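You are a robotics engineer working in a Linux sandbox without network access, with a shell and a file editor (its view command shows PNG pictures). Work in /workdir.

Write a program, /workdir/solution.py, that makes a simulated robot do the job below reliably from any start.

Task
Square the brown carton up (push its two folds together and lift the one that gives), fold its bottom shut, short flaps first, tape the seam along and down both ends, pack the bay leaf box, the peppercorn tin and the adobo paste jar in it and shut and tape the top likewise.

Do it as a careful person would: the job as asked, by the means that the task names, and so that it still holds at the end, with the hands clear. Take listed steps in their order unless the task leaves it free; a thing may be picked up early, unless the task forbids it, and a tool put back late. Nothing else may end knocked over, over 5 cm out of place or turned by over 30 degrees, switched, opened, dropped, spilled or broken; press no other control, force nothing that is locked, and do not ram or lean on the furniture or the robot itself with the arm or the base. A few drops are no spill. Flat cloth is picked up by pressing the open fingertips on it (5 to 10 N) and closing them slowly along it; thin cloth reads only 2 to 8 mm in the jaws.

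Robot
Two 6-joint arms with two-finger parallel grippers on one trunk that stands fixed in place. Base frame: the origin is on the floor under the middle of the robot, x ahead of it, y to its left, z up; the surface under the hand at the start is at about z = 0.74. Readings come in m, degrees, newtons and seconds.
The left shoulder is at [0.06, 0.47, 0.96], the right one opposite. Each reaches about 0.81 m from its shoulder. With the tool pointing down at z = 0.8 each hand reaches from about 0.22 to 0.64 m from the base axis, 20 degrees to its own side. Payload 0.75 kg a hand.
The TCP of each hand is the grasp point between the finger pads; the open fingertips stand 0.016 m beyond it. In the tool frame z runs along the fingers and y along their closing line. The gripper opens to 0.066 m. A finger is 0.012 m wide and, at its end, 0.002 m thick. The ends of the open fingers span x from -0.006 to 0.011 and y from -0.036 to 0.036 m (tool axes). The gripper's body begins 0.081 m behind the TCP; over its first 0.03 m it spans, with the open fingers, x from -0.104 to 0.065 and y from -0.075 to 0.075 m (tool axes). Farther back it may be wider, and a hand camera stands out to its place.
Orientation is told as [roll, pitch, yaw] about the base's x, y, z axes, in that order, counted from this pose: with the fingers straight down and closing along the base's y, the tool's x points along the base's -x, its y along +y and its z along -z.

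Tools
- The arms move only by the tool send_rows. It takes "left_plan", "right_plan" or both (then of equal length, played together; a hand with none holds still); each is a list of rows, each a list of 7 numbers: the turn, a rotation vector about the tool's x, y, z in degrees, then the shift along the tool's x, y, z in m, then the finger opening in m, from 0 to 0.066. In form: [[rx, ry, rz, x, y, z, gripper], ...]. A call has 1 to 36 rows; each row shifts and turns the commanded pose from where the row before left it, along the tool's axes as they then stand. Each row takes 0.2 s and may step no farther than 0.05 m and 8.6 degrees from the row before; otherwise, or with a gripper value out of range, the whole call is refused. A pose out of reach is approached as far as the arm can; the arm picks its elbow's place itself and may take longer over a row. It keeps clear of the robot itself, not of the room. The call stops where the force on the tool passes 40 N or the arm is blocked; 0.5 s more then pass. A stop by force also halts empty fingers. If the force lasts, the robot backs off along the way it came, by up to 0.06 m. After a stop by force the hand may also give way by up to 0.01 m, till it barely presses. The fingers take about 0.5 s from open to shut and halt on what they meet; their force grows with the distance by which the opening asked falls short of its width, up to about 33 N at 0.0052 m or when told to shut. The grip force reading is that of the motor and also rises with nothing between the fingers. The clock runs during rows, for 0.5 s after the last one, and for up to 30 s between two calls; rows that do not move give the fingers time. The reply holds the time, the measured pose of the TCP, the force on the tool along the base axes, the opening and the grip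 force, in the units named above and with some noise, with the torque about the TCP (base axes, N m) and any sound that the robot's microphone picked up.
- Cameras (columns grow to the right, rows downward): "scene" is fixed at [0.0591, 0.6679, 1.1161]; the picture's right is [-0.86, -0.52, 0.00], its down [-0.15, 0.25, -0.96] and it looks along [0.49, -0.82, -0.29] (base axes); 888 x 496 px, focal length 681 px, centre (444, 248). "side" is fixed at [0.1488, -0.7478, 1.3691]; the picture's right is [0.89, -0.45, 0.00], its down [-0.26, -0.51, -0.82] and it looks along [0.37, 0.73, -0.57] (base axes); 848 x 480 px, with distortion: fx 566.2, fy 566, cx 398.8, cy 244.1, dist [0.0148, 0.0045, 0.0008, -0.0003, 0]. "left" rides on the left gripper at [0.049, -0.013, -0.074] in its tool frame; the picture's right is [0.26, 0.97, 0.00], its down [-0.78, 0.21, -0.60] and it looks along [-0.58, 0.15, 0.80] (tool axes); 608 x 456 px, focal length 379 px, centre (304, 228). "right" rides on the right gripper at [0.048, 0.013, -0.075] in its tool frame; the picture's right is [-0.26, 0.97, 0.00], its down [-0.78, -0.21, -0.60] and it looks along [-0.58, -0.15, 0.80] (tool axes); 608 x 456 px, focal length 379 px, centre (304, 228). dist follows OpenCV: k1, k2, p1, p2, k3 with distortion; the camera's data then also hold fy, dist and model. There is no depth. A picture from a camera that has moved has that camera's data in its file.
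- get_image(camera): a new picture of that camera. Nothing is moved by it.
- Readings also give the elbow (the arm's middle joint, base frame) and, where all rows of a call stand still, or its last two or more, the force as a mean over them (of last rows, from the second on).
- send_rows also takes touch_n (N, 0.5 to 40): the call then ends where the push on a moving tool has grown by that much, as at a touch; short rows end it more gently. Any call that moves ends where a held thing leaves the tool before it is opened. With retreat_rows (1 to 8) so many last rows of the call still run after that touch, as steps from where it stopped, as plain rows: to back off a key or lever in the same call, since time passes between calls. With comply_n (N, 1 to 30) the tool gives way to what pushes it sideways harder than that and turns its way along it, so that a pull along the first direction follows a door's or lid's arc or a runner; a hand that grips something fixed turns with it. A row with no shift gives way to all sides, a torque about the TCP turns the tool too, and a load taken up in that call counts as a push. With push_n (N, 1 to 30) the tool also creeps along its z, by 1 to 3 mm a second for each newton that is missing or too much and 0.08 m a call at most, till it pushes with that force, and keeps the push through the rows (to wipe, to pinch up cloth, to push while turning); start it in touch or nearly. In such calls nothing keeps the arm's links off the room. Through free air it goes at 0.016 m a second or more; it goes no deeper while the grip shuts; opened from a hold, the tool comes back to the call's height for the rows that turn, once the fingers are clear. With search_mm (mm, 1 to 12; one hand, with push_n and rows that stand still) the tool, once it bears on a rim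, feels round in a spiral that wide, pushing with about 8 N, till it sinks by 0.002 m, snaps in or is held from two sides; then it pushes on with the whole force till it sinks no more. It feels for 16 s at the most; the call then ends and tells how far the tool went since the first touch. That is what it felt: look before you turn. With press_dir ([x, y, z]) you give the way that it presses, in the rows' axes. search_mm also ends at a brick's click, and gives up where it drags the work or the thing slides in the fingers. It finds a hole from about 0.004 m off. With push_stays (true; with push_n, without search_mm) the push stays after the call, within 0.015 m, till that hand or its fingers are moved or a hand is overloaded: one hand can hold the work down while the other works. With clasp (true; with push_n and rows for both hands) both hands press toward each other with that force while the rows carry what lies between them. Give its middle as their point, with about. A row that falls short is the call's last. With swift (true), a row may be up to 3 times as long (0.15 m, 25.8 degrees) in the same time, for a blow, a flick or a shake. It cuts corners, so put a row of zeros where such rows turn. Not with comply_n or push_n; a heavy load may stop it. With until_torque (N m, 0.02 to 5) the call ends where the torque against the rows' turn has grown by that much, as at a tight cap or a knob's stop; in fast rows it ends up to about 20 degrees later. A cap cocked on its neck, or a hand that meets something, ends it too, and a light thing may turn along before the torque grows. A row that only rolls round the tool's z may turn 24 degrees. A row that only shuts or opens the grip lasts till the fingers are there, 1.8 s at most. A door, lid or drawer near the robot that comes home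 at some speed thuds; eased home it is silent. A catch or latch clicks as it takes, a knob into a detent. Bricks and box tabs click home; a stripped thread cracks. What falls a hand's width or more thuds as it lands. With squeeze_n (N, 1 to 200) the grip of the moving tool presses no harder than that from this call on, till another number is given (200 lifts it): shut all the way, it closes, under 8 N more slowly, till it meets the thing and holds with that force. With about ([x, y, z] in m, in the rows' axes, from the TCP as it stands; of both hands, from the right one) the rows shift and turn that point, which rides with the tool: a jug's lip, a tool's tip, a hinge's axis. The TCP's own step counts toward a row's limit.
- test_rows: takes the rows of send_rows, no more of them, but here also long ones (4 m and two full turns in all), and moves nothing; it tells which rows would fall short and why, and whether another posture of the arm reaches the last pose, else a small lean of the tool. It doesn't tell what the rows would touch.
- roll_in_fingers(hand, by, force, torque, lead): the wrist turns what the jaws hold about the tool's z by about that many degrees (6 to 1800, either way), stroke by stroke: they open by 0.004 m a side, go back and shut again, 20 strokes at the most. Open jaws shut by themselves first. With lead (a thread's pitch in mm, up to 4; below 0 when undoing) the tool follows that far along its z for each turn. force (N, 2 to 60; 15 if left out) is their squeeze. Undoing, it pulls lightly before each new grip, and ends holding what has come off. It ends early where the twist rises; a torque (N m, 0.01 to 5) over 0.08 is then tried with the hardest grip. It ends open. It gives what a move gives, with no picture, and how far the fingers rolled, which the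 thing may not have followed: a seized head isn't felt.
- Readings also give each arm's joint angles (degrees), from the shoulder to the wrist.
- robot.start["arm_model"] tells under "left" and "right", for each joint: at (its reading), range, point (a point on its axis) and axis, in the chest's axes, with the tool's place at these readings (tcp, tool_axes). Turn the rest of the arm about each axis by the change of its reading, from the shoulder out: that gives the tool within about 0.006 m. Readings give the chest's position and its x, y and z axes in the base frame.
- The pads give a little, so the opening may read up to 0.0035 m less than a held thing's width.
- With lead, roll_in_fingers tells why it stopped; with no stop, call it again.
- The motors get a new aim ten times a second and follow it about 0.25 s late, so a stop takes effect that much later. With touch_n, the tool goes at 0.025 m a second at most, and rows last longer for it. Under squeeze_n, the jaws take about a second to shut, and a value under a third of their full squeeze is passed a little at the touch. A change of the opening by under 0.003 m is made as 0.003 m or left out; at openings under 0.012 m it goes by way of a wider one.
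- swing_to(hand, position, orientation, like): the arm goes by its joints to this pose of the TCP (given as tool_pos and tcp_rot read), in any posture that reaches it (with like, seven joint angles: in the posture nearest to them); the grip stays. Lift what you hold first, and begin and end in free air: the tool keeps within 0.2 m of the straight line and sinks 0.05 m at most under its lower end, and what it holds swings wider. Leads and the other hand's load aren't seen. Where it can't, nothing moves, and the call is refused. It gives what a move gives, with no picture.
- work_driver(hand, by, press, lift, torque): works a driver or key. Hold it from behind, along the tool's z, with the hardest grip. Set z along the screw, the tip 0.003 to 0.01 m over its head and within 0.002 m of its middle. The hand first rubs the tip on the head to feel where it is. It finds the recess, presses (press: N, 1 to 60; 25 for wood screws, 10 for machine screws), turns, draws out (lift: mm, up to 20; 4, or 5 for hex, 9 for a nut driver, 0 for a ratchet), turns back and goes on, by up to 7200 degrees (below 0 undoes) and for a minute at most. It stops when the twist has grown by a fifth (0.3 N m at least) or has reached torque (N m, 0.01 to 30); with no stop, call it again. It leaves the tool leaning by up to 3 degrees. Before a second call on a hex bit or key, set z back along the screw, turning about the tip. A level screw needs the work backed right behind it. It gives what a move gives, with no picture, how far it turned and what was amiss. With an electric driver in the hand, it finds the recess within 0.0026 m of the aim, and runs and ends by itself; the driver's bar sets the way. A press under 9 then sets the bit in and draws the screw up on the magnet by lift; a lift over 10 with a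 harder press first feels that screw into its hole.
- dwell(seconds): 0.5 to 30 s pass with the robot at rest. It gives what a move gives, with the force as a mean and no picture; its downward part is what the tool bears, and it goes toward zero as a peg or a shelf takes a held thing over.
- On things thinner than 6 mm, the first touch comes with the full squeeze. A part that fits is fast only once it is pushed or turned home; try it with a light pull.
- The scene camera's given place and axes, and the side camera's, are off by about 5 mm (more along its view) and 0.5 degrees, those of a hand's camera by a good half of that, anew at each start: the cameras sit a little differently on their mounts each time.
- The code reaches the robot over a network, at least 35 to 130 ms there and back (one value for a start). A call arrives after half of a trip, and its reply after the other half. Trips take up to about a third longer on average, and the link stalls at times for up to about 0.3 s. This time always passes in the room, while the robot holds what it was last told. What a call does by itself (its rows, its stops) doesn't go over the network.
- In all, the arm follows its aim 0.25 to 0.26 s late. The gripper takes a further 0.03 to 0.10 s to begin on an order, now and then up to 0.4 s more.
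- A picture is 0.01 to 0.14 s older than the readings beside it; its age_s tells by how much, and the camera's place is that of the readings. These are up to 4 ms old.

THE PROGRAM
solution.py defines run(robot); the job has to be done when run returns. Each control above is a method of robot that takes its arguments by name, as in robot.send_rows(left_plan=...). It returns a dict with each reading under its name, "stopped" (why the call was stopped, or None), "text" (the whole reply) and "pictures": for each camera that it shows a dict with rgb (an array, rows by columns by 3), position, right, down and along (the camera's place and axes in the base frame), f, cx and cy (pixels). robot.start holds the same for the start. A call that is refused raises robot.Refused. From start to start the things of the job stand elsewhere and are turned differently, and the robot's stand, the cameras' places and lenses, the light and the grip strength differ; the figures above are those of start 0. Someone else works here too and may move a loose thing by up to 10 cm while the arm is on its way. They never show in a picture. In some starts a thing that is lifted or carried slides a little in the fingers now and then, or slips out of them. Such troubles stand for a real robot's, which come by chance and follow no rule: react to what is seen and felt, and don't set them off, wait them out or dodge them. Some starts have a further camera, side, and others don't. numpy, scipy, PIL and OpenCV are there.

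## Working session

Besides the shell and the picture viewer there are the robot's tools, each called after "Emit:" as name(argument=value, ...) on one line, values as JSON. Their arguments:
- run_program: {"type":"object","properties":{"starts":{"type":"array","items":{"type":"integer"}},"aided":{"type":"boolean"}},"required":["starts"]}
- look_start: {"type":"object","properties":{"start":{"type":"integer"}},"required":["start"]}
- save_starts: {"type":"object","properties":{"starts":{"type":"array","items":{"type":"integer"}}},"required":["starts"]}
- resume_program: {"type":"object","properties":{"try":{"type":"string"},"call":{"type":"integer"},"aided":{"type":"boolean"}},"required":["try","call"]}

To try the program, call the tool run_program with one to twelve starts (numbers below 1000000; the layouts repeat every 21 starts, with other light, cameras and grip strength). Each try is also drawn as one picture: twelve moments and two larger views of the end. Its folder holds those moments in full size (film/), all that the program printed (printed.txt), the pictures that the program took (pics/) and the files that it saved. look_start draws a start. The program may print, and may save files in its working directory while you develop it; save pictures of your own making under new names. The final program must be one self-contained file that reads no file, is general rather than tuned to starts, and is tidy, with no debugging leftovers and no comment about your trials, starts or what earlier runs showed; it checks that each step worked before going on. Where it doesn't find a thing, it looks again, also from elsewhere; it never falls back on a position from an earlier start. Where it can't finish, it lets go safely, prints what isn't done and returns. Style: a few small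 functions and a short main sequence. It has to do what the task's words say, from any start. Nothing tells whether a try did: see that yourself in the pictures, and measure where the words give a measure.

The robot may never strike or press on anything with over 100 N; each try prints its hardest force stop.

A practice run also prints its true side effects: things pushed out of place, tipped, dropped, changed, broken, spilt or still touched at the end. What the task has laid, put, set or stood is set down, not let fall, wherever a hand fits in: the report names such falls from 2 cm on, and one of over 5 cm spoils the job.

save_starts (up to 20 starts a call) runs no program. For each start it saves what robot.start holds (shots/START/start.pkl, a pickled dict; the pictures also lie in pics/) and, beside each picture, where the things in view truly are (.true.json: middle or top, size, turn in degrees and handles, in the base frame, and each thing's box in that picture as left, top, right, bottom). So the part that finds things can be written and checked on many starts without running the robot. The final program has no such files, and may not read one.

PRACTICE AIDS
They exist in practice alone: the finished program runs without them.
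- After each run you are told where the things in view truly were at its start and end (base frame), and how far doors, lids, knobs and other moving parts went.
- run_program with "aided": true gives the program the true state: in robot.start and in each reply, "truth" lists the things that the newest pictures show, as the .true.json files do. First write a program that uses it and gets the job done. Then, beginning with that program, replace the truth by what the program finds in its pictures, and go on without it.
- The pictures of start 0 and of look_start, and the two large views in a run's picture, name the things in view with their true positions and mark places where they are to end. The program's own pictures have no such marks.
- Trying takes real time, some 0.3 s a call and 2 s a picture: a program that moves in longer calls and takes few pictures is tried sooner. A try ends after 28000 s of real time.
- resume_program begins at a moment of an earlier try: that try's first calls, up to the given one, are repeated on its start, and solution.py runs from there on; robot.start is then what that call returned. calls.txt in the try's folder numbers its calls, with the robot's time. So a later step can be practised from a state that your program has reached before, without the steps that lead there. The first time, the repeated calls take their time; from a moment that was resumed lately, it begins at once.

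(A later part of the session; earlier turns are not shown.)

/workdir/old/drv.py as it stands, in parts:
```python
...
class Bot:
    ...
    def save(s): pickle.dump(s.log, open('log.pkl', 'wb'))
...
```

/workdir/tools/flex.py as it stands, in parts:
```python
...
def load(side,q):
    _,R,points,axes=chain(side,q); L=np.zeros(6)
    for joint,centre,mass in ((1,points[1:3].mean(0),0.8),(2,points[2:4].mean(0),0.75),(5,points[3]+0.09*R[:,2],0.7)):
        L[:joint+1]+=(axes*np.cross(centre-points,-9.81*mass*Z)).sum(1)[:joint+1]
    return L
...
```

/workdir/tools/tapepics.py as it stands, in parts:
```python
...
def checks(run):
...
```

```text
truly, at the start (base frame, m): brown carton middle [0.445, -0.145, 0.742], turned -90.0 degrees; bay leaf box middle [0.371, 0.211, 0.762], turned 16.0 degrees; brown carton inside top [0.4, -0.145, 0.818], turned -90.0 degrees; peppercorn tin middle [0.387, 0.133, 0.764], turned 12.0 degrees; adobo paste jar middle [0.403, 0.055, 0.764], turned 12.0 degrees; brown carton left bottom flap middle [0.36, -0.11, 0.748], turned to 0.0 degrees (shut 90.0, open 0.0); brown carton front bottom flap middle [0.356, -0.145, 0.742], turned to 0.0 degrees (shut 90.0, open 0.0); brown carton left wall middle [0.445, -0.11, 0.748], turned to 2.0 degrees (shut 90.0, open 0.0); brown carton back bottom flap middle [0.356, -0.295, 0.751], turned to 0.0 degrees (shut 90.0, open 0.0); brown carton back wall middle [0.445, -0.295, 0.751], turned to 178.0 degrees (shut 90.0, open 0.0); brown carton left top flap middle [0.53, -0.11, 0.748], turned to 0.0 degrees (shut 90.0, open 0.0); brown carton front top flap middle [0.534, -0.145, 0.742], turned to 0.0 degrees (shut 90.0, open 0.0); brown carton back top flap middle [0.534, -0.295, 0.751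], turned to 0.0 degrees (shut 90.0, open 0.0); pink tray middle [0.387, 0.133, 0.747], turned 12.0 degrees; leaflet middle [0.735, -0.215, 0.873], turned -90.0 degrees
truly, at the end (base frame, m): brown carton middle [0.482, -0.19, 0.792], turned -100.0 degrees; bay leaf box middle [0.372, -0.22, 0.765], turned 170.0 degrees; brown carton inside top [0.407, -0.177, 0.748], turned -100.0 degrees; peppercorn tin middle [0.373, -0.133, 0.768], turned 133.0 degrees; adobo paste jar middle [0.455, -0.144, 0.768], turned -54.0 degrees; red tape gun middle [0.459, -0.544, 0.769], turned 0.0 degrees; brown carton left top flap middle [0.419, -0.105, 0.839], turned to 90.0 degrees (shut 90.0, open 0.0); brown carton back top flap middle [0.368, -0.171, 0.843], turned to 90.3 degrees (shut 90.0, open 0.0); brown carton right top flap middle [0.394, -0.25, 0.839], turned to 90.0 degrees (shut 90.0, open 0.0); brown carton front top flap middle [0.445, -0.184, 0.843], turned to 90.3 degrees (shut 90.0, open 0.0); brown carton left wall middle [0.426, -0.067, 0.792], turned to 89.7 degrees (shut 90.0, open 0.0); brown carton right wall middle [0.387, -0.287, 0.792], turned to 89.7 degrees (shut 90.0, open 0.0); brown carton back wall middle [0.331, -0.164, 0.792], turned to 90.3 degrees (shut 90.0, open 0.0); brown carton left bottom flap middle [0.419, -0.105, 0.745], turned to 89.7 degrees (shut 90.0, open 0.0); brown carton back bottom flap middle [0.368, -0.171, 0.742], turned to 90.0 degrees (shut 90.0, open 0.0); pink tray middle [0.387, 0.133, 0.747], turned 12.0 degrees
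truly, parts that move: brown carton left bottom flap turns from 90 (shut) to 0 (open) degrees: 0 at the start, 0 to 121.6 on the way, 89.7 at the end; brown carton front bottom flap turns from 90 (shut) to 0 (open) degrees: 0 at the start, 0 to 90.3 on the way, 90 at the end; brown carton left wall turns from 90 (shut) to 0 (open) degrees: 2 at the start, 2 to 135 on the way, 89.7 at the end; brown carton back bottom flap turns from 90 (shut) to 0 (open) degrees: 0 at the start, 0 to 90.3 on the way, 90 at the end; brown carton back wall turns from 90 (shut) to 0 (open) degrees: 178 at the start, 45 to 178 on the way, 90.3 at the end; brown carton left top flap turns from 90 (shut) to 0 (open) degrees: 0 at the start, 0 to 112.7 on the way, 90 at the end; brown carton front top flap turns from 90 (shut) to 0 (open) degrees: 0 at the start, -3.1 to 90.3 on the way, 90.3 at the end; brown carton back top flap turns from 90 (shut) to 0 (open) degrees: 0 at the start, 0 to 90.3 on the way, 90.3 at the end
The carton is packed, and taped below and above.

start 538: the program ran to its end; ended at 1511 s after 846 calls; force stops 0; side effects: none; picture: runs/096_start538/film.png
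truly, at the start (base frame, m): brown carton middle [0.495, -0.145, 0.742], turned -90.0 degrees; bay leaf box middle [0.533, 0.188, 0.762], turned -1.0 degrees; brown carton inside top [0.45, -0.145, 0.818], turned -90.0 degrees; peppercorn tin middle [0.526, 0.108, 0.764], turned -5.0 degrees; adobo paste jar middle [0.519, 0.028, 0.764], turned -5.0 degrees; brown carton front bottom flap middle [0.406, -0.145, 0.742], turned to 0.0 degrees (shut 90.0, open 0.0); brown carton left bottom flap middle [0.41, -0.11, 0.748], turned to 0.0 degrees (shut 90.0, open 0.0); brown carton back bottom flap middle [0.406, -0.295, 0.751], turned to 0.0 degrees (shut 90.0, open 0.0); brown carton left wall middle [0.495, -0.11, 0.748], turned to 2.0 degrees (shut 90.0, open 0.0); brown carton right bottom flap middle [0.41, -0.33, 0.744], turned to -0.0 degrees (shut 90.0, open 0.0); brown carton back wall middle [0.495, -0.295, 0.751], turned to 178.0 degrees (shut 90.0, open 0.0); brown carton right wall middle [0.495, -0.33, 0.744], turned to 2.0 degrees (shut 90.0, open 0.0); brown carton left top flap middle [0.58, -0.11, 0.748], turned to 0.0 degrees (shut 90.0, open 0.0); brown carton front top flap middle [0.584, -0.145, 0.742], turned to 0.0 degrees (shut 90.0, open 0.0); brown carton back top flap middle [0.584, -0.295, 0.751], turned to 0.0 degrees (shut 90.0, open 0.0); brown carton right top flap middle [0.58, -0.33, 0.744], turned to -0.0 degrees (shut 90.0, open 0.0)
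truly, at the end (base frame, m): brown carton middle [0.481, -0.187, 0.792], turned -103.0 degrees; bay leaf box middle [0.371, -0.215, 0.765], turned 166.0 degrees; brown carton inside top [0.406, -0.17, 0.748], turned -103.0 degrees; peppercorn tin middle [0.371, -0.122, 0.768], turned 128.0 degrees; adobo paste jar middle [0.449, -0.136, 0.768], turned -38.0 degrees; brown carton left top flap middle [0.423, -0.099, 0.839], turned to 90.0 degrees (shut 90.0, open 0.0); red tape gun middle [0.515, -0.547, 0.769], turned 0.0 degrees; brown carton back top flap middle [0.368, -0.163, 0.843], turned to 90.3 degrees (shut 90.0, open 0.0); brown carton front top flap middle [0.444, -0.178, 0.843], turned to 90.3 degrees (shut 90.0, open 0.0); brown carton left wall middle [0.431, -0.061, 0.792], turned to 89.3 degrees (shut 90.0, open 0.0); brown carton right top flap middle [0.389, -0.242, 0.839], turned to 90.0 degrees (shut 90.0, open 0.0); brown carton back wall middle [0.331, -0.154, 0.792], turned to 90.7 degrees (shut 90.0, open 0.0); brown carton right wall middle [0.381, -0.28, 0.792], turned to 89.3 degrees (shut 90.0, open 0.0); brown carton left bottom flap middle [0.423, -0.099, 0.745], turned to 89.7 degrees (shut 90.0, open 0.0); brown carton back bottom flap middle [0.368, -0.163, 0.742], turned to 90.0 degrees (shut 90.0, open 0.0); brown carton right bottom flap middle [0.389, -0.242, 0.745], turned to 89.7 degrees (shut 90.0, open 0.0)
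truly, parts that move: brown carton front bottom flap turns from 90 (shut) to 0 (open) degrees: 0 at the start, 0 to 90.3 on the way, 90 at the end; brown carton left bottom flap turns from 90 (shut) to 0 (open) degrees: 0 at the start, 0 to 127.8 on the way, 89.7 at the end; brown carton back bottom flap turns from 90 (shut) to 0 (open) degrees: 0 at the start, -0.1 to 90.3 on the way, 90 at the end; brown carton left wall turns from 90 (shut) to 0 (open) degrees: 2 at the start, 2 to 135 on the way, 89.3 at the end; brown carton right bottom flap turns from 90 (shut) to 0 (open) degrees: -0 at the start, -0 to 115.4 on the way, 89.7 at the end; brown carton back wall turns from 90 (shut) to 0 (open) degrees: 178 at the start, 45 to 178 on the way, 90.7 at the end; brown carton right wall turns from 90 (shut) to 0 (open) degrees: 2 at the start, 2 to 135 on the way, 89.3 at the end; brown carton left top flap turns from 90 (shut) to 0 (open) degrees: 0 at the start, 0 to 110.5 on the way, 90 at the end
The carton is packed, and taped below and above.

start 551: the program ran to its end; ended at 1431 s after 798 calls; force stops 0; side effects: none; picture: runs/096_start551/film.png
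truly, at the start (base frame, m): brown carton middle [0.338, -0.145, 0.742], turned -60.0 degrees; bay leaf box middle [0.334, 0.192, 0.762], turned 59.0 degrees; brown carton inside top [0.3, -0.167, 0.818], turned -60.0 degrees; peppercorn tin middle [0.399, 0.146, 0.764], turned 55.0 degrees; adobo paste jar middle [0.465, 0.1, 0.764], turned 55.0 degrees; brown carton left wall middle [0.321, -0.115, 0.748], turned to 2.0 degrees (shut 90.0, open 0.0); pink tray middle [0.399, 0.146, 0.747], turned 55.0 degrees; brown carton left bottom flap middle [0.247, -0.157, 0.748], turned to 0.0 degrees (shut 90.0, open 0.0); brown carton front bottom flap middle [0.261, -0.189, 0.742], turned to 0.0 degrees (shut 90.0, open 0.0); brown carton left top flap middle [0.395, -0.073, 0.748], turned to 0.0 degrees (shut 90.0, open 0.0); brown carton front top flap middle [0.416, -0.101, 0.742], turned to 0.0 degrees (shut 90.0, open 0.0); brown carton back wall middle [0.412, -0.276, 0.751], turned to 178.0 degrees (shut 90.0, open 0.0); brown carton back bottom flap middle [0.335, -0.319, 0.751], turned to 0.0 degrees (shut 90.0, open 0.0); brown carton back top flap middle [0.49, -0.232, 0.751], turned to 0.0 degrees (shut 90.0, open 0.0); brown carton right wall middle [0.43, -0.306, 0.744], turned to 2.0 degrees (shut 90.0, open 0.0); brown carton right bottom flap middle [0.356, -0.348, 0.744], turned to -0.0 degrees (shut 90.0, open 0.0)
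truly, at the end (base frame, m): brown carton middle [0.486, -0.192, 0.792], turned -100.0 degrees; bay leaf box middle [0.374, -0.219, 0.765], turned 171.0 degrees; brown carton inside top [0.41, -0.18, 0.748], turned -100.0 degrees; peppercorn tin middle [0.369, -0.131, 0.768], turned -134.0 degrees; adobo paste jar middle [0.457, -0.145, 0.768], turned 45.0 degrees; brown carton left top flap middle [0.423, -0.107, 0.839], turned to 90.0 degrees (shut 90.0, open 0.0); red tape gun middle [0.497, -0.634, 0.769], turned -21.0 degrees; brown carton back top flap middle [0.372, -0.174, 0.843], turned to 90.3 degrees (shut 90.0, open 0.0); brown carton front top flap middle [0.448, -0.186, 0.843], turned to 90.3 degrees (shut 90.0, open 0.0); brown carton left wall middle [0.429, -0.07, 0.792], turned to 89.6 degrees (shut 90.0, open 0.0); brown carton back wall middle [0.334, -0.168, 0.792], turned to 90.4 degrees (shut 90.0, open 0.0); brown carton right top flap middle [0.398, -0.253, 0.839], turned to 90.0 degrees (shut 90.0, open 0.0); brown carton left bottom flap middle [0.423, -0.107, 0.745], turned to 89.7 degrees (shut 90.0, open 0.0); brown carton back bottom flap middle [0.372, -0.174, 0.742], turned to 90.0 degrees (shut 90.0, open 0.0); brown carton right wall middle [0.392, -0.29, 0.792], turned to 89.6 degrees (shut 90.0, open 0.0); pink tray middle [0.399, 0.146, 0.747], turned 55.0 degrees
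truly, parts that move: brown carton left wall turns from 90 (shut) to 0 (open) degrees: 2 at the start, 2 to 135 on the way, 89.6 at the end; brown carton left bottom flap turns from 90 (shut) to 0 (open) degrees: 0 at the start, 0 to 121.3 on the way, 89.7 at the end; brown carton front bottom flap turns from 90 (shut) to 0 (open) degrees: 0 at the start, 0 to 90.6 on the way, 90 at the end; brown carton left top flap turns from 90 (shut) to 0 (open) degrees: 0 at the start, 0 to 112.9 on the way, 90 at the end; brown carton front top flap turns from 90 (shut) to 0 (open) degrees: 0 at the start, -2.5 to 90.3 on the way, 90.3 at the end; brown carton back wall turns from 90 (shut) to 0 (open) degrees: 178 at the start, 45 to 178 on the way, 90.4 at the end; brown carton back bottom flap turns from 90 (shut) to 0 (open) degrees: 0 at the start, 0 to 90.3 on the way, 90 at the end; brown carton back top flap turns from 90 (shut) to 0 (open) degrees: 0 at the start, -0.2 to 90.3 on the way, 90.3 at the end
The carton is packed, and taped below and above.

start 540: the program ran to its end; ended at 1433 s after 808 calls; force stops 0; side effects: none; picture: runs/096_start540/film.png
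truly, at the start (base frame, m): brown carton middle [0.464, -0.248, 0.742], turned -87.0 degrees; bay leaf box middle [0.511, 0.006, 0.762], turned -178.0 degrees; brown carton inside top [0.42, -0.25, 0.818], turned -87.0 degrees; peppercorn tin middle [0.515, 0.086, 0.764], turned 178.0 degrees; adobo paste jar middle [0.518, 0.166, 0.764], turned 178.0 degrees; brown carton left bottom flap middle [0.378, -0.217, 0.748], turned to 0.0 degrees (shut 90.0, open 0.0); brown carton front bottom flap middle [0.376, -0.252, 0.742], turned to 0.0 degrees (shut 90.0, open 0.0); brown carton left wall middle [0.462, -0.213, 0.748], turned to 2.0 degrees (shut 90.0, open 0.0); brown carton back bottom flap middle [0.383, -0.402, 0.751], turned to 0.0 degrees (shut 90.0, open 0.0); brown carton back wall middle [0.472, -0.397, 0.751], turned to 178.0 degrees (shut 90.0, open 0.0); brown carton right bottom flap middle [0.389, -0.437, 0.744], turned to -0.0 degrees (shut 90.0, open 0.0); brown carton left top flap middle [0.547, -0.208, 0.748], turned to 0.0 degrees (shut 90.0, open 0.0); brown carton front top flap middle [0.553, -0.243, 0.742], turned to 0.0 degrees (shut 90.0, open 0.0); brown carton back top flap middle [0.561, -0.393, 0.751], turned to 0.0 degrees (shut 90.0, open 0.0); pink tray middle [0.515, 0.086, 0.747], turned 178.0 degrees; leaflet middle [0.74, -0.25, 0.873], turned -88.0 degrees
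truly, at the end (base frame, m): brown carton middle [0.49, -0.197, 0.792], turned -103.0 degrees; bay leaf box middle [0.377, -0.221, 0.765], turned -12.0 degrees; brown carton inside top [0.416, -0.18, 0.748], turned -103.0 degrees; peppercorn tin middle [0.379, -0.125, 0.768], turned -28.0 degrees; adobo paste jar middle [0.467, -0.144, 0.768], turned 133.0 degrees; red tape gun middle [0.553, -0.642, 0.769], turned 4.0 degrees; brown carton left top flap middle [0.432, -0.108, 0.839], turned to 90.0 degrees (shut 90.0, open 0.0); brown carton back top flap middle [0.377, -0.172, 0.843], turned to 90.3 degrees (shut 90.0, open 0.0); brown carton left wall middle [0.44, -0.071, 0.792], turned to 89.4 degrees (shut 90.0, open 0.0); brown carton front top flap middle [0.453, -0.188, 0.843], turned to 90.3 degrees (shut 90.0, open 0.0); brown carton back wall middle [0.34, -0.164, 0.792], turned to 90.6 degrees (shut 90.0, open 0.0); brown carton right top flap middle [0.399, -0.252, 0.839], turned to 90.0 degrees (shut 90.0, open 0.0); brown carton left bottom flap middle [0.432, -0.108, 0.745], turned to 89.7 degrees (shut 90.0, open 0.0); brown carton back bottom flap middle [0.377, -0.172, 0.742], turned to 90.0 degrees (shut 90.0, open 0.0); pink tray middle [0.515, 0.087, 0.747], turned 178.0 degrees; brown carton right wall middle [0.39, -0.289, 0.792], turned to 89.4 degrees (shut 90.0, open 0.0)
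truly, parts that move: brown carton left bottom flap turns from 90 (shut) to 0 (open) degrees: 0 at the start, 0 to 119.4 on the way, 89.7 at the end; brown carton front bottom flap turns from 90 (shut) to 0 (open) degrees: 0 at the start, 0 to 90.3 on the way, 90 at the end; brown carton left wall turns from 90 (shut) to 0 (open) degrees: 2 at the start, 2 to 135 on the way, 89.4 at the end; brown carton back bottom flap turns from 90 (shut) to 0 (open) degrees: 0 at the start, 0 to 90.3 on the way, 90 at the end; brown carton back wall turns from 90 (shut) to 0 (open) degrees: 178 at the start, 45 to 178 on the way, 90.6 at the end; brown carton right bottom flap turns from 90 (shut) to 0 (open) degrees: -0 at the start, -0 to 114.8 on the way, 89.7 at the end; brown carton left top flap turns from 90 (shut) to 0 (open) degrees: 0 at the start, 0 to 110.4 on the way, 90 at the end; brown carton front top flap turns from 90 (shut) to 0 (open) degrees: 0 at the start, -2.3 to 90.3 on the way, 90.3 at the end
The carton is packed, and taped below and above.
```

```bash
cd /workdir && ./lq 096 'TROUBLE|FAILED|MOVED (leaf|pink|red)|tape gaps 0.0[1-9]' 170 12; for r in runs/096_*; do echo -n "$(basename $r) "; grep -E '\] ready|creased|deep' $r/log.txt | tail -6 | sed -E 's/.* t ([^ ]+) ([^ ]+) ([^ ]+)$/\1 \2 |/' | tr '\n' ' '; echo; done; cat tools/tapepics.py | head -40
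```

```text
== 518
== 522
    tape gaps 0.016 0.0
== 523
TROUBLE the bay leaf box has moved @ ['<lambda>', 'pack', 'pack_one', 'close_on', 'hover_over']
TROUBLE stopped in row 7 (left hand): the held thing left the tool; the commanded pose is now the measured one @ ['<lambda>', 'pack', 'pack_one', 'lift_up', 'one', 'move'
== 524
TROUBLE the bay leaf box has moved @ ['<lambda>', 'pack', 'pack_one', 'close_on', 'hover_over']
TROUBLE the peppercorn tin could not be brought to the carton @ ['<lambda>', 'pack', 'pack_one']
== 525
== 527
TROUBLE the adobo paste jar has moved @ ['<lambda>', 'pack', 'pack_one', 'close_on', 'hover_over']
== 528
== 532
== 533
TROUBLE the peppercorn tin has moved @ ['<lambda>', 'pack', 'pack_one', 'close_on', 'hover_over']
TROUBLE stopped in row 7 (right hand): the held thing left the tool; the commanded pose is now the measured one @ ['<lambda>', 'tape_end', 'fetch_gun', 'take_gun', 'move'
== 538
TROUBLE the tape does not stick @ ['tape_end', 'tape_half']
== 540
TROUBLE the bay leaf box has moved @ ['<lambda>', 'pack', 'pack_one', 'close_on', 'hover_over']
TROUBLE the bay leaf box has moved @ ['<lambda>', 'pack', 'pack_one', 'close_on', 'hover_over']
== 551
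096_start518 0/-0/1/0 355/-169/792 | 0/41/1/0 355/-168/792 | 0/41/1/0 355/-168/792 | 37/41/1/0 356/-168/792 | 114/41/1/0 355/-169/792 | 67/117/1/0 355/-169/792 | 
096_start522 0/-0/0/0 351/-170/792 | 0/43/0/0 351/-170/792 | 0/43/0/0 351/-170/792 | 37/43/0/0 351/-171/792 | 112/43/0/0 350/-173/792 | 66/116/0/0 349/-175/792 | 
096_start523 1/0/0/-0 350/-178/792 | 1/45/0/-0 351/-178/792 | 1/45/0/-0 351/-178/792 | 36/45/0/-0 351/-180/792 | 108/45/0/-0 351/-181/792 | 63/112/0/-0 351/-181/792 | 
096_start524 0/-0/0/-0 337/-169/792 | 0/42/0/-0 337/-169/792 | 0/42/0/-0 337/-169/792 | 37/42/0/-0 337/-170/792 | 112/42/0/-0 336/-171/792 | 66/114/0/-0 336/-170/792 | 
096_start525 -0/0/1/1 362/-171/792 | -0/41/1/1 362/-171/792 | -0/41/1/1 362/-171/792 | 38/41/1/1 362/-172/792 | 114/41/1/1 362/-173/792 | 66/116/1/1 361/-173/792 | 
096_start527 1/0/1/-0 359/-170/792 | 1/41/1/-0 359/-169/792 | 1/41/1/-0 359/-169/792 | 39/40/1/-0 360/-172/792 | 116/40/1/-0 360/-172/792 | 68/116/1/-0 359/-174/792 | 
096_start528 1/-0/0/1 347/-169/792 | 1/44/0/1 348/-168/792 | 1/44/0/1 348/-168/792 | 38/44/0/1 347/-169/792 | 115/44/0/1 346/-171/792 | 68/118/0/1 346/-171/792 | 
096_start532 1/0/1/1 355/-170/792 | 1/43/1/1 355/-170/792 | 1/43/1/1 355/-170/792 | 37/43/1/1 355/-170/792 | 113/43/1/1 355/-171/792 | 66/114/1/1 355/-172/792 | 
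096_start533 1/-0/0/0 353/-170/792 | 1/41/0/0 354/-170/792 | 1/41/0/0 354/-170/792 | 37/41/0/0 354/-170/792 | 113/41/0/0 353/-172/792 | 66/114/0/0 352/-173/792 | 
096_start538 2/-0/1/-1 349/-163/792 | 2/42/1/-1 349/-163/792 | 2/42/1/-1 349/-163/792 | 37/42/1/-1 349/-166/792 | 110/42/1/-1 348/-167/792 | 65/119/1/-1 348/-168/792 | 
096_start540 1/-0/1/-0 356/-169/792 | 1/42/1/-0 357/-171/792 | 1/42/1/-0 357/-171/792 | 36/42/1/-0 357/-173/792 | 110/42/1/-0 356/-175/792 | 65/112/1/-0 356/-175/792 | 
096_start551 0/-0/1/-0 351/-172/792 | 0/42/1/-0 351/-172/792 | 0/42/1/-0 351/-172/792 | 37/42/1/-0 351/-172/792 | 113/42/1/-0 350/-173/792 | 66/114/1/-0 349/-175/792 | 
# tapepics.py RUN : (folder, above picture, aside picture, gaps) of each tape check
import sys, glob, re, os, pickle
def checks(run):
    out = []
    for d in sorted(glob.glob(f'/workdir/runs/{run}_*')):
        log = pickle.load(open(d + '/log.pkl', 'rb')); ims = [e for e in log if e['name'] == 'get_image']
        files = sorted(glob.glob(d + '/pics/*.png'), key=lambda f: int(os.path.basename(f).split('_')[0])); files = files[len(files) - len(ims):]
        for l in open(d + '/log.txt'):
            m = re.match(r'\[(\d+)\] laid', l)
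            if m: off = int(m[1])
            if 'tape gaps' in l:
                k = [i for i, e in enumerate(ims) if e['call'] > off and e['kw']['camera'] == 'right'][:2]
                out.append((d, [files[i] for i in k], [ims[i] for i in k], [round(float(x), 3) for x in l.split()[-2:]]))
    return out
if __name__ == '__main__':
    C = checks(sys.argv[1]); pickle.dump(C, open('/tmp/checks.pkl', 'wb')); print(len(C))
```

```bash
cd /workdir && grep -nE 'route|TROUBLE|inside|MOVED|tin |err' runs/096_start524/log.txt | cut -c1-190 | tail -42; echo; grep -n -B12 -A22 'does not stick' runs/096_start538/log.txt | cut -c1-190
```

```text
261:      found peppercorn tin 0.43
262:      saw peppercorn tin [0.331 0.067] -180.0 err [10 -2]   share 0.73 views 2 h 0.045 px 1
263:      saw peppercorn tin [0.33  0.065] -180.0 err [ 9 -4]   share 0.73 views 1 h 0.045 px 8398
264:      saw peppercorn tin [0.331 0.065] -180.0 err [10 -4]   share 0.69 views 1 h 0.045 px 10771
268:      kept peppercorn tin 25454 0.01
272:    inside [('bay', 5455), ('pep', 1540), ('ado', 1)]
273:      saw carton [ 0.424 -0.182] -98.0 err [11 -3] -0.5   w 89.8 | upr/-98/0.0/5/3/-0/3 0.85 67.9k
275:    route adobo paste jar 3.0 Grasp(side='left', azimuth=-34.801747925454066, tilt=5, along=0, lean=0, veer=0) (array([0.33 , 0.065]), Grasp(side='left', azimuth=-5, tilt=5, along=0, lea
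276:      saw adobo paste jar [0.495 0.168] -180.0 err [ 9 -2]   share 0.81 views 2 h 0.045 px 4734
277:      saw adobo paste jar [0.495 0.167] -180.0 err [ 9 -3]   share 0.87 views 1 h 0.045 px 18870
278:      saw adobo paste jar [0.495 0.167] -180.0 err [ 9 -3]   share 0.71 views 1 h 0.045 px 25856
285:    route adobo paste jar 0.0 Grasp(side='right', azimuth=np.float64(63.221159593044895), tilt=27, along=0.0, lean=0, veer=0) None
287:      saw adobo paste jar [0.329 0.064] -180.0 err [ 9 -2]   share 0.49 views 2 h 0.045 px -408
288:      saw adobo paste jar [0.329 0.062] -180.0 err [ 9 -4]   share 0.88 views 1 h 0.045 px 9985
289:      saw adobo paste jar [0.329 0.061] -180.0 err [ 9 -5]   share 0.81 views 1 h 0.045 px 23652
297:    inside [('bay', 5489), ('pep', 1582), ('ado', 726)]
298:      saw carton [ 0.424 -0.182] -98.0 err [10 -3] -0.5   w 89.8 | upr/-98/0.0/5/3/-0/3 0.86 67.9k
313:      saw carton [ 0.423 -0.185] -98.5 err [11 -4] -0.3   w 89.8 | upr/-98/0.0/66/66/-0/3 0.69 62.7k | upr/-98/0.0/11/0/-0/3 0.76 54.5k
335:      saw carton [ 0.42  -0.186] -99.9 err [ 9 -3] -0.4   w 89.8 | upr/-98/0.0/87/87/46/2 0.79 66.3k | upr/-98/0.0/66/65/13/2 0.69 64.5k
349:      saw carton [ 0.423 -0.185] -99.9 err [ 9 -2] -0.1   w 89.8 | upr/-100/0.0/90/90/90/90 0.78 31.4k | upr/-100/0.0/87/87/50/39 0.65 30.6k | upr/-100/0.0/87/87/43/0 0.56 26.6k
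350:      saw tape gun [ 0.493 -0.689] -19.0 err [ 7 -3] -1.0 old share 0.74 views 2 h 0.06 px 23179
352:      saw tape gun [ 0.533 -0.654] -72.6 err [47 32] -54.6 old share 0.17 views 2 h 0.06 px 1274
354:      saw tape gun [ 0.529 -0.699] -11.9 err [ 43 -13] 6.1 old share 0.34 views 2 h 0.1 px 15394
356:      saw tape gun [ 0.529 -0.697] 168.0 err [ 43 -11] 6.0 old share 0.22 views 2 h 0.1 px 12673
358:      saw tape gun [ 0.528 -0.697] 170.7 err [ 42 -11] 8.7 old share 0.21 views 2 h 0.1 px 14726
359:      saw tape gun [ 0.493 -0.689] -18.7 err [ 7 -3] -0.7  share 0.70 views 1 h 0.06 px 29488
379:      saw carton [ 0.422 -0.186] -99.7 err [ 8 -3] 0.1   w 89.8 | upr/-100/0.0/90/90/90/90 0.73 60.5k | upr/-100/0.0/87/87/49/50 0.66 58.0k
390:      saw carton [ 0.407 -0.18 ] -131.0 err [ 8 -2] -0.5   w 89.8 | upr/-130/0.0/90/90/90/90 0.70 67.2k | upr/-100/0.0/90/90/90/90 0.71 67.2k
394:      saw carton [ 0.409 -0.185] -220.3 err [10 -3] -0.6   w 89.8 | upr/-220/0.0/90/90/90/90 0.84 61.1k | upr/-131/0.0/90/90/90/90 0.83 61.1k
397:      saw carton [ 0.404 -0.178] -280.3 err [ 7 -2] -0.2   w 89.8 | upr/-278/0.0/90/90/90/90 0.74 62.5k | upr/-220/0.0/90/90/90/90 0.73 62.5k
400:      saw tape gun [ 0.499 -0.692] -19.3 err [ 6 -2] -1.3 old share 0.71 views 2 h 0.06 px 22548
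402:      saw tape gun [ 0.587 -0.705] -148.9 err [ 94 -15] 49.1 old share 0.09 views 2 h 0.06 px 8143
404:      saw tape gun [ 0.536 -0.703] -12.7 err [ 43 -13] 5.3 old share 0.34 views 2 h 0.1 px 15109
406:      saw tape gun [ 0.536 -0.701] 167.2 err [ 43 -11] 5.2 old share 0.21 views 2 h 0.1 px 12916
408:      saw tape gun [ 0.535 -0.701] 170.6 err [ 42 -11] 8.6 old share 0.21 views 2 h 0.1 px 14646
409:      saw tape gun [ 0.5   -0.693] -19.1 err [ 7 -3] -1.1  share 0.68 views 1 h 0.06 px 27788
429:      saw carton [ 0.405 -0.178] -100.2 err [ 7 -2] -0.2   w 89.8 | upr/-100/0.0/90/90/90/90 0.79 64.3k | upr/-100/0.0/87/87/88/87 0.78 64.3k
434:      saw tape gun [ 0.572 -0.597] -19.1 err [ 8 -3] -0.1  share 0.64 views 2 h 0.06 px 21181
436:      saw tape gun [ 0.643 -0.612] 176.9 err [ 79 -18] 15.9  share 0.41 views 2 h 0.06 px 7202
438:      saw tape gun [ 0.609 -0.592] -2.4 err [45  2] 16.6  share 0.25 views 2 h 0.1 px 14308
440:      saw tape gun [ 0.609 -0.597] 182.0 err [45 -3] 21.0  share 0.25 views 2 h 0.1 px 13092
442:      saw tape gun [ 0.608 -0.603] 172.9 err [44 -9] 11.9  share 0.23 views 2 h 0.1 px 15291

157-      saw tape gun [ 0.521 -0.648] 26.7 err [29  2] 26.7 old share 0.09 views 2 h 0.1 px 5162
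158-      found tape gun 0.40
159-      saw tape gun [ 0.524 -0.657] -170.7 err [32 -7] 9.3 old share 0.19 views 2 h 0.1 px 12364
160-      saw tape gun [ 0.493 -0.66 ] 0.3 err [  1 -10] 0.3  share 0.70 views 1 h 0.06 px 26454
161-      miss [-1. -1.  1.]
162-[310] shut t=572 l:e2/-4/1 F1/0/25 o66 r:e-1/1/0 F10/-5/-0 o22 w 89.3 b 90/90/90/90 t 1/-0/1/1 492/-185/866 82/90 | 492/-650/769 0/0 in hand -48/25/0 
163-[311] pivoted t=575 l:e2/-4/2 F1/-0/25 o66 r:e-4/-0/0 F-12/7/-5 o22 w 89.3 b 90/90/90/90 t 1/-0/1/1 492/-185/866 82/90 | 533/-650/863 0/44 in hand -39/27/38 
164-[314] lifted t=579 l:e2/-4/2 F1/0/26 o66 r:e-3/-0/2 F3/-2/-11 o22 w 89.3 b 90/90/90/90 t 1/-0/1/1 492/-185/866 82/90 | 534/-650/925 0/43 in hand -39/27/38 
165-[315] nose down t=585 l:e2/-4/1 F1/-0/25 o66 r:e-0/-1/3 F8/2/2 o22 w 89.3 b 90/90/90/90 t 1/-0/1/1 492/-185/866 82/90 | 398/-416/1092 -26/95 in hand -39/6/44 
166-[319] wall 0.122 slack 0.008 False t=589 l:e2/-4/1 F0/0/26 o66 r:e-3/4/1 F-7/-11/-8 o22 w 89.3 b 90/90/90/90 t 1/-0/1/1 492/-185/866 82/90 | 407/-338/1015 -54/95 in hand -40/11/44 
167-[324] wall 0.122 slack 0.007 False t=594 l:e1/-4/1 F0/-0/26 o66 r:e-1/4/2 F-6/-11/-8 o22 w 89.3 b 90/90/90/90 t 1/-0/1/1 492/-184/866 82/90 | 420/-339/1015 -50/96 in hand -40/11/46 
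168-[329] wall 0.122 slack 0.007 False t=600 l:e1/-4/1 F0/1/25 o66 r:e-2/3/3 F-6/-11/-8 o22 w 89.3 b 90/90/90/90 t 1/-0/1/1 492/-184/866 82/90 | 398/-337/1015 -44/96 in hand -41/11/47 
169:TROUBLE the tape does not stick @ ['tape_end', 'tape_half']
170-[338] laid t=618 l:e-0/2/8 F3/-4/-1 o66 r:e2/-2/5 F-8/4/18 o22 w 89.3 b 90/90/90/90 t 1/-0/1/1 494/-180/866 83/90 | 501/-648/769 0/0 in hand -58/26/5 
171-      slot 0
172-      saw carton [ 0.421 -0.177] -96.3 err [ 4 -7] 0.9   w 89.3 | inv/-97/1.3/90/90/90/90 0.78 63.3k | inv/-97/1.3/87/87/52/49 0.80 61.1k
173-    site [ 0.41 -0.18] -98 cost 0.0 {} present 0.1
174-      saw tape gun [ 0.501 -0.659] -0.5 err [  0 -11] -0.5 old share 0.60 views 2 h 0.06 px 21595
175-      found tape gun 0.43
176-      saw tape gun [ 0.5   -0.652] 20.4 err [-1 -4] 20.4 old share 0.30 views 2 h 0.06 px 7333
177-      found tape gun 0.36
178-      saw tape gun [ 0.54  -0.655] 7.5 err [39 -7] 7.5 old share 0.21 views 2 h 0.1 px 10515
179-      found tape gun 0.37
180-      saw tape gun [ 0.529 -0.651] 17.1 err [28 -3] 17.1 old share 0.11 views 2 h 0.1 px 4553
181-      found tape gun 0.39
182-      saw tape gun [ 0.531 -0.656] -170.4 err [30 -8] 9.6 old share 0.18 views 2 h 0.1 px 12657
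183-      saw tape gun [ 0.501 -0.659] 0.5 err [  0 -11] 0.5  share 0.70 views 1 h 0.06 px 25983
184-      miss [1. 0. 0.]
185-[362] shut t=654 l:e3/-2/1 F1/0/24 o66 r:e-2/-1/-2 F3/-0/4 o22 w 89.3 b 90/90/90/90 t 1/-0/1/1 494/-180/866 83/90 | 501/-650/769 1/0 in hand -49/27/-2 
186-[363] pivoted t=657 l:e3/-2/2 F0/1/24 o66 r:e-5/-3/-0 F-12/6/-5 o22 w 89.3 b 90/90/90/90 t 1/-0/1/1 494/-180/866 83/90 | 543/-652/864 -1/43 in hand -41/27/36 
187-[366] lifted t=661 l:e3/-2/2 F1/0/25 o66 r:e-3/-2/1 F1/-1/-10 o22 w 89.3 b 90/90/90/90 t 1/-0/1/1 494/-180/866 83/90 | 544/-651/925 -1/43 in hand -41/28/37 
188-[367] nose down t=666 l:e3/-2/1 F-0/0/25 o66 r:e0/-4/2 F8/3/2 o22 w 89.3 b 90/90/90/90 t 1/-0/1/1 494/-180/866 83/90 | 396/-414/1094 -41/92 in hand -41/6/36 
189-    call 372 heard: rip
190-[372] wall 0.122 slack 0.008 True t=672 l:e3/-2/1 F0/0/24 o66 r:e-2/4/1 F-6/-11/-8 o22 w 89.3 b 90/90/90/90 t 1/-0/1/1 494/-180/866 83/90 | 404/-332/1019 -75/92 in hand -42/11/36 
191-    call 373 heard: rip
```

```bash
cd /workdir && python3 tools/tapepics.py 096 && python3 - <<'EOF'
import pickle
from PIL import Image, ImageDraw
C=pickle.load(open('/tmp/checks.pkl','rb'))
w,h=200,150
rows={}
for d,f,e,g in C: rows.setdefault(d,[]).append((f,g))
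ds=sorted(rows)
for part,sel in enumerate((ds[:6],ds[6:])):
    im=Image.new('RGB',(w*8,h*6))
    for r,d in enumerate(sel):
        for c,(f,g) in enumerate(rows[d][-4:]):
            for k in range(2):
                t=Image.open(f[k]).convert('RGB').resize((w,h),Image.LANCZOS)
                ImageDraw.Draw(t).text((2,2),f'{d[-3:]} {c} {g[k]}',fill=(255,0,0))
                im.paste(t,((2*c+k)*w,r*h))
    im.save(f'/tmp/tape096_{part}.png')
print({d[-3:]:len(v) for d,v in rows.items()})
EOF
```

```text
49
{'518': 4, '522': 5, '523': 4, '524': 4, '525': 4, '527': 4, '528': 4, '532': 4, '533': 4, '538': 4, '540': 4, '551': 4}
```

View /tmp/tape096_0.png

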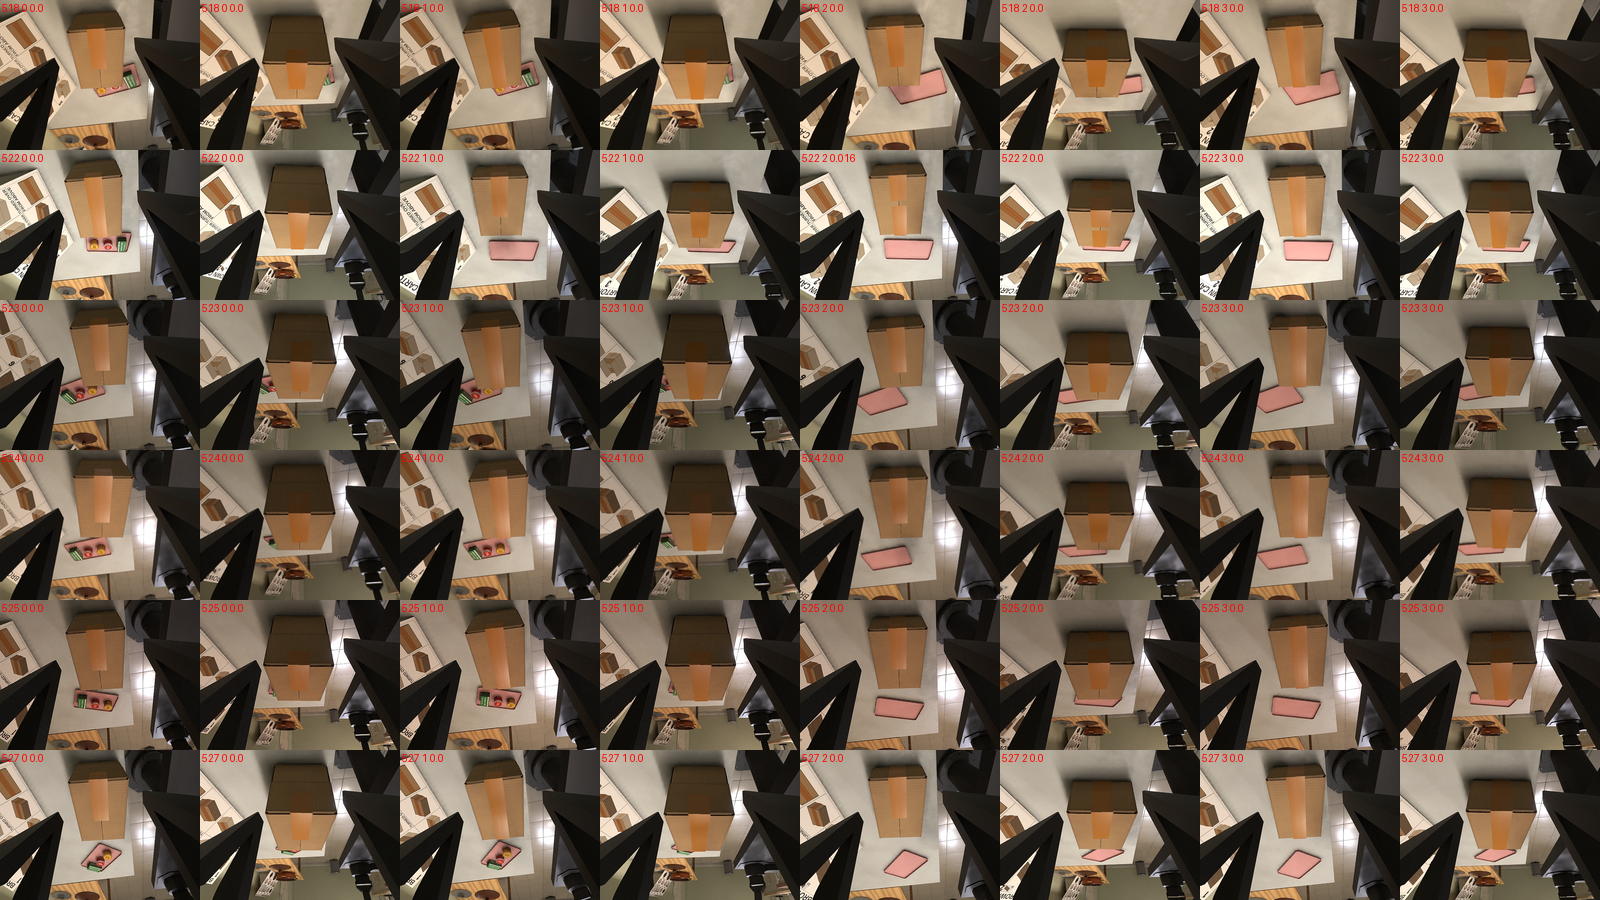

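```bash
cd /workdir && sed -n 222,262p runs/096_start524/log.txt | cut -c1-230; cat src/g_tape.py
```

```text
[441] lifted t=783 l:e-0/0/-2 F1/-1/-8 o51 r:e-0/-0/-4 F3/-1/2 o66 w 89.8 b 90/90/90/90 t 0/-0/1/-0 337/-169/792 82/90 | 566/176/843 -86/0 in hand 12/-2/7 
      kept peppercorn tin 25411 0.04
[448] put t=791 l:e-0/3/-1 F-0/1/4 o51 r:e-0/-0/-4 F3/-1/0 o66 w 89.8 b 90/90/90/90 t 0/-0/1/-0 337/-169/792 82/90 | 321/69/761 -62/0 in hand 12/0/8 
[449] let go t=794 l:e-0/1/-3 F1/0/-7 o66 r:e-0/-0/-3 F2/-1/0 o66 w 89.8 b 90/90/90/90 t 0/-0/1/-0 337/-169/792 82/90 | 321/69/761 -62/0 in hand 39/1/82 
    route peppercorn tin 0.0 Grasp(side='right', azimuth=np.float64(63.221159593044895), tilt=27, along=0.0, lean=0, veer=0) None
      found peppercorn tin 0.38
      saw peppercorn tin [ 0.305 -0.039] -180.0 err [ -16 -108]   share 0.40 views 2 h 0.045 px -272
    route peppercorn tin 1.6 Grasp(side='right', azimuth=np.float64(45.385869128581845), tilt=27, along=0.0, lean=0, veer=0) None
      found peppercorn tin 0.43
      saw peppercorn tin [0.333 0.067] -180.0 err [12 -2]   share 0.67 views 2 h 0.045 px -440
    route peppercorn tin 0.0 Grasp(side='right', azimuth=np.float64(63.05602500438064), tilt=27, along=0.0, lean=0, veer=0) None
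      found peppercorn tin 0.40
      saw peppercorn tin [ 0.311 -0.035] -180.0 err [ -10 -104]   share 0.45 views 2 h 0.045 px -211
    route peppercorn tin 2.5 Grasp(side='right', azimuth=np.float64(45.06247659105852), tilt=27, along=0.0, lean=0, veer=0) None
      found peppercorn tin 0.43
      saw peppercorn tin [0.332 0.066] -180.0 err [11 -3]   share 0.72 views 2 h 0.045 px -350
    route peppercorn tin 0.0 Grasp(side='right', azimuth=np.float64(63.08933256493871), tilt=27, along=0.0, lean=0, veer=0) None
      found peppercorn tin 0.40
      saw peppercorn tin [ 0.309 -0.038] -180.0 err [ -12 -107]   share 0.50 views 2 h 0.045 px -100
TROUBLE the peppercorn tin could not be brought to the carton @ ['<lambda>', 'pack', 'pack_one']
      saw carton [ 0.424 -0.181] -98.0 err [10 -2] -0.5   w 89.8 | upr/-98/0.0/5/3/-0/3 0.86 73.3k
    route peppercorn tin 2.1 Grasp(side='right', azimuth=np.float64(45.033261367728166), tilt=27, along=0.0, lean=0, veer=0) None
      found peppercorn tin 0.43
      saw peppercorn tin [0.333 0.067] -180.0 err [12 -2]   share 0.67 views 2 h 0.045 px -505
    route peppercorn tin 0.0 Grasp(side='right', azimuth=np.float64(63.03471595921512), tilt=27, along=0.0, lean=0, veer=0) None
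      found peppercorn tin 0.40
      saw peppercorn tin [ 0.308 -0.037] -180.0 err [ -13 -106]   share 0.55 views 2 h 0.045 px -125
    route peppercorn tin 1.7 Grasp(side='right', azimuth=np.float64(45.20047003133772), tilt=27, along=0.0, lean=0, veer=0) None
      found peppercorn tin 0.44
      saw peppercorn tin [0.332 0.067] -180.0 err [11 -2]   share 0.65 views 2 h 0.045 px -383
    route peppercorn tin 0.0 Grasp(side='right', azimuth=np.float64(63.109746749327776), tilt=27, along=0.0, lean=0, veer=0) None
      found peppercorn tin 0.40
      saw peppercorn tin [ 0.31  -0.035] -180.0 err [ -11 -104]   share 0.60 views 2 h 0.045 px -165
    route peppercorn tin 2.2 Grasp(side='right', azimuth=np.float64(45.12653367285724), tilt=27, along=0.0, lean=0, veer=0) None
      found peppercorn tin 0.44
      saw peppercorn tin [0.332 0.067] -180.0 err [11 -2]   share 0.58 views 2 h 0.045 px -434
    route peppercorn tin 0.0 Grasp(side='right', azimuth=np.float64(63.14428099187318), tilt=27, along=0.0, lean=0, veer=0) None
      found peppercorn tin 0.38
      saw peppercorn tin [ 0.311 -0.039] -180.0 err [ -10 -108]   share 0.30 views 2 h 0.045 px -255
      found peppercorn tin 0.43
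      saw peppercorn tin [0.331 0.067] -180.0 err [10 -2]   share 0.73 views 2 h 0.045 px 1
# ---------------------------------------------------------------- taping

HANDLE = V(-0.048, -0.017, 0.029)                # where the gun is gripped, in its frame
BUTT = V(-0.138, -0.017, 0.029)                  # and where, to turn it over
HELD = frame(X * sind(41) - Z * cosd(41), -X).T  # its axes in the tool's frame once it bears on the hand
ROLLER = HELD @ V(0.189, -0.0335, 0)             # its roller's middle then
GUN_LOAD = (0.48, V(-0.055, 0.015, 0.04))
LOOSE_GRIP = 14                                  # a squeeze that carries it, but lets it swing


def pivoting(gun, angle, grip=0):
    """The hand on the handle when the gun is raised by an angle about its nose, which rests on the table."""
    return gun.points(HANDLE + V(1 - cosd(angle), 0, sind(angle)) * 0.19), gun.axes @ DOWN, grip, NONE


def check_gun(arm):
    if not 0.017 < arm.opening < 0.029:
        raise Trouble('the tape gun is not in the fingers')


def for_the_wrist(gun, spot):
    """The gun's site, turned about a spot on it as far as the right wrist needs to grip it there."""
    place = gun.points(spot * V(1, 1, 0))
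    twist = (gun.yaw - bearing(place - SHOULDER['right']) + 180) % 360 - 180
    return Site(place, gun.yaw + np.clip(twist, -162, 162) - twist).moved(*-spot[:2])


def take_gun(rig, gun):
    """Grips the handle from above and lets the gun swing in the fingers till it bears on the hand."""
    arm = rig.right
    over_handle = pivoting(for_the_wrist(gun, HANDLE), 0, OPEN)
    send(rig, arm, in_reach('right', raised(over_handle, 0.15)))
    gun = for_the_wrist(hover_over(rig, arm, GUN, gun, in_reach('right', raised(over_handle, 0.11))), HANDLE)
    grasp, lifted = pivoting(gun, 0, 0.05), raised(pivoting(gun, 44), 0.06)
    nearer = Site(gun.place + in_reach('right', lifted)[0] - lifted[0], gun.yaw)
    rig.go(None, raised(grasp, 0.04))
    rig.settle(arm)
    lower_round(rig, arm, grasp)
    rig.move(right=[pivoting(gun, 0)] * 5, squeeze_n=LOOSE_GRIP)
    show('shut', 1)
    check_gun(arm)
    arm.load = (0.25, NONE)
    rig.move(right=[pivoting(gun.toward(nearer, angle / 44), angle) for angle in range(4, 45, 4)])
    show('pivoted', 1)
    arm.load = GUN_LOAD
    rig.go(None, raised(arm.pose, 0.015), 0.005)
    rig.move(right=[arm.pose] * 3, squeeze_n=200)
    rig.go(None, raised(arm.pose, 0.045), 0.015)
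    show('lifted', 1)
    check_gun(arm)


def bring_round(rig, pose):
    """Carries the gun to a place that is clear of the carton, and only there turns it to a pose."""
    p, R = rig.right.goal
    swung = bearing(pose[0] - SHOULDER['right']) - bearing(p - SHOULDER['right'])
    rig.travel(None, (pose[0], turn(Z, swung) @ R, 0))
    rig.travel(None, pose)


def let_go_of_gun(rig):
    arm = rig.right
    arm.load = (0, NONE)
    rig.go(None, arm.pose)
    show('laid', 1)
    rig.move(right=[(*arm.goal, 0.05, NONE)] * 3)
    rig.go(None, raised(arm.pose, 0.14), 0.02)


def lay_gun_down(rig, gun):
    arm = rig.right
    arm.lever = NONE
    rig.travel(None, raised(pivoting(gun, 44), 0.07))
    rig.go(None, raised(pivoting(gun, 44), 0.02), 0.02)
    rig.settle(arm)
    rig.go(None, pivoting(gun, 44), 0.007)
    arm.load = (0.25, NONE)
    rig.move(right=[pivoting(gun, angle) for angle in range(42, -1, -3)])
    let_go_of_gun(rig)


def turn_gun_over(rig, fallen, rest):
    """Lifts the gun, which lies upside down, by the end of its handle, and lays it down to the other side."""
    arm, butt = rig.right, BUTT * V(1, -1, 1)
    turned = for_the_wrist(Site(fallen.points(butt * V(1, 1, 0)), fallen.yaw + 180), NONE)
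    grasp = fallen.points(butt), turned.axes @ DOWN, 0.05, NONE
    send(rig, arm, in_reach('right', raised(grasp, 0.13)))
    rig.go(None, raised(grasp, 0.04))
    rig.settle(arm)
    lower_round(rig, arm, grasp)
    rig.move(right=[(*grasp[:2], 0, NONE)] * 5, squeeze_n=LOOSE_GRIP)
    check_gun(arm)
    arm.load = (0.25, NONE)
    rig.go(None, in_reach('right', raised(arm.pose, 0.31)), 0.012)
    show('hanging', 1)
    arm.load = (GUN_LOAD[0], NONE)
    arc = [(rest.points(BUTT + V(0.285 * max(0, 0.7 - cosd(angle)), 0, 0.26 * sind(angle))),
            pointing(rest.yaw, angle / 3), 0, NONE) for angle in range(90, -1, -3)]
    bring_round(rig, (arc[0][0] + 0.05 * Z, arc[-1][1], 0))
    check_gun(arm)
    rig.move(right=arm.line(raised(arc[0], 0.04), arc[0], step=0.008))
    show('standing', 1)
    arm.load = (0.25, NONE)
    rig.move(right=arc)
    let_go_of_gun(rig)
    return rest


def rolling(rim, u, z, push=NONE):
    """The hand's pose for the gun, nose down, with its roller over the seam's line."""
    return with_tip(rim.at(u, 0, z), frame(-rim.v, -Z * cosd(2) + rim.u * sind(2)) @ HELD.T, 0, push, ROLLER)


def press_on_wall(rig, rim, z):
    """Presses the roller on the right end wall till it bears; returns how far in that is, and whether tape came off."""
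    u, ripped = 0.122, False
    rig.go(None, rolling(rim, 0.131, z), 0.005)
    for _ in range(3):
        rig.go(None, rolling(rim, u, z, -9 * rim.u), 0.005)
        ripped |= 'rip' in rig.heard
        slack = u - (rig.right.point(ROLLER) - rim.place) @ rim.u
        show(f'wall {u:.3f} slack {slack:.3f} {ripped}', 1)
        if slack < 0.009:
            break
        u -= min(0.008, slack - 0.005)
    return u, ripped


def tape_half(rig, seam):
    """Rolls tape up the right end wall and along the seam to past its middle."""
    arm = rig.right
    arm.lever = ROLLER
    rig.travel(None, rolling(seam, 0.2, 0.04))
    show('nose down', 1)
    for aside in (0.003, 0.013, -0.009):         # the gun hangs a little differently each time
        rim = seam.moved(v=aside)
        rig.go(None, rolling(rim, 0.145, -0.034), 0.02)
        rig.settle(arm)
        u, ripped = press_on_wall(rig, rim, -0.034)
        if ripped:
            break
        rig.go(None, rolling(rim, 0.138, -0.034), 0.006)
    else:
        raise Trouble('the tape does not stick')
    rig.go(None, rolling(rim, u, -0.008, Z - 9 * rim.u), 0.004)
    show('up', 1)
    rig.go(None, rolling(rim, 0.138, -0.008), 0.006)
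    at = lambda *where: rolling(rim.moved(v=-0.006), *where)
    rig.move(right=arm.line(at(0.136, 0.033), at(0.093, 0.033), step=0.02))
    rig.settle(arm)
    rig.move(right=arm.line(at(0.093, 0.021), at(0.093, 0.02, -6 * Z), step=0.005))
    show('top', 1)
    rig.go(None, at(-0.02, 0.02, -rim.u - 6 * Z), 0.006)
    show('rolled', 1)
    rig.move(right=arm.line(at(-0.02, 0.036), at(0.02, 0.07), at(0.2, 0.07), step=0.015))
    show('off', 1)


def take_hold(rig, rim):
    arm = rig.left
    rig.travel(raised(holding(rim), 0.08), None)
    rig.go(raised(holding(rim), 0.015), None)
    rig.settle(arm)
    rig.go(holding(rim), None, 0.005)


def let_go(rig, rim):
    rig.move(left=rig.left.line(raised(holding(rim), 0), raised(holding(rim.moved(u=-0.06)), 0.08), step=0.015))
```

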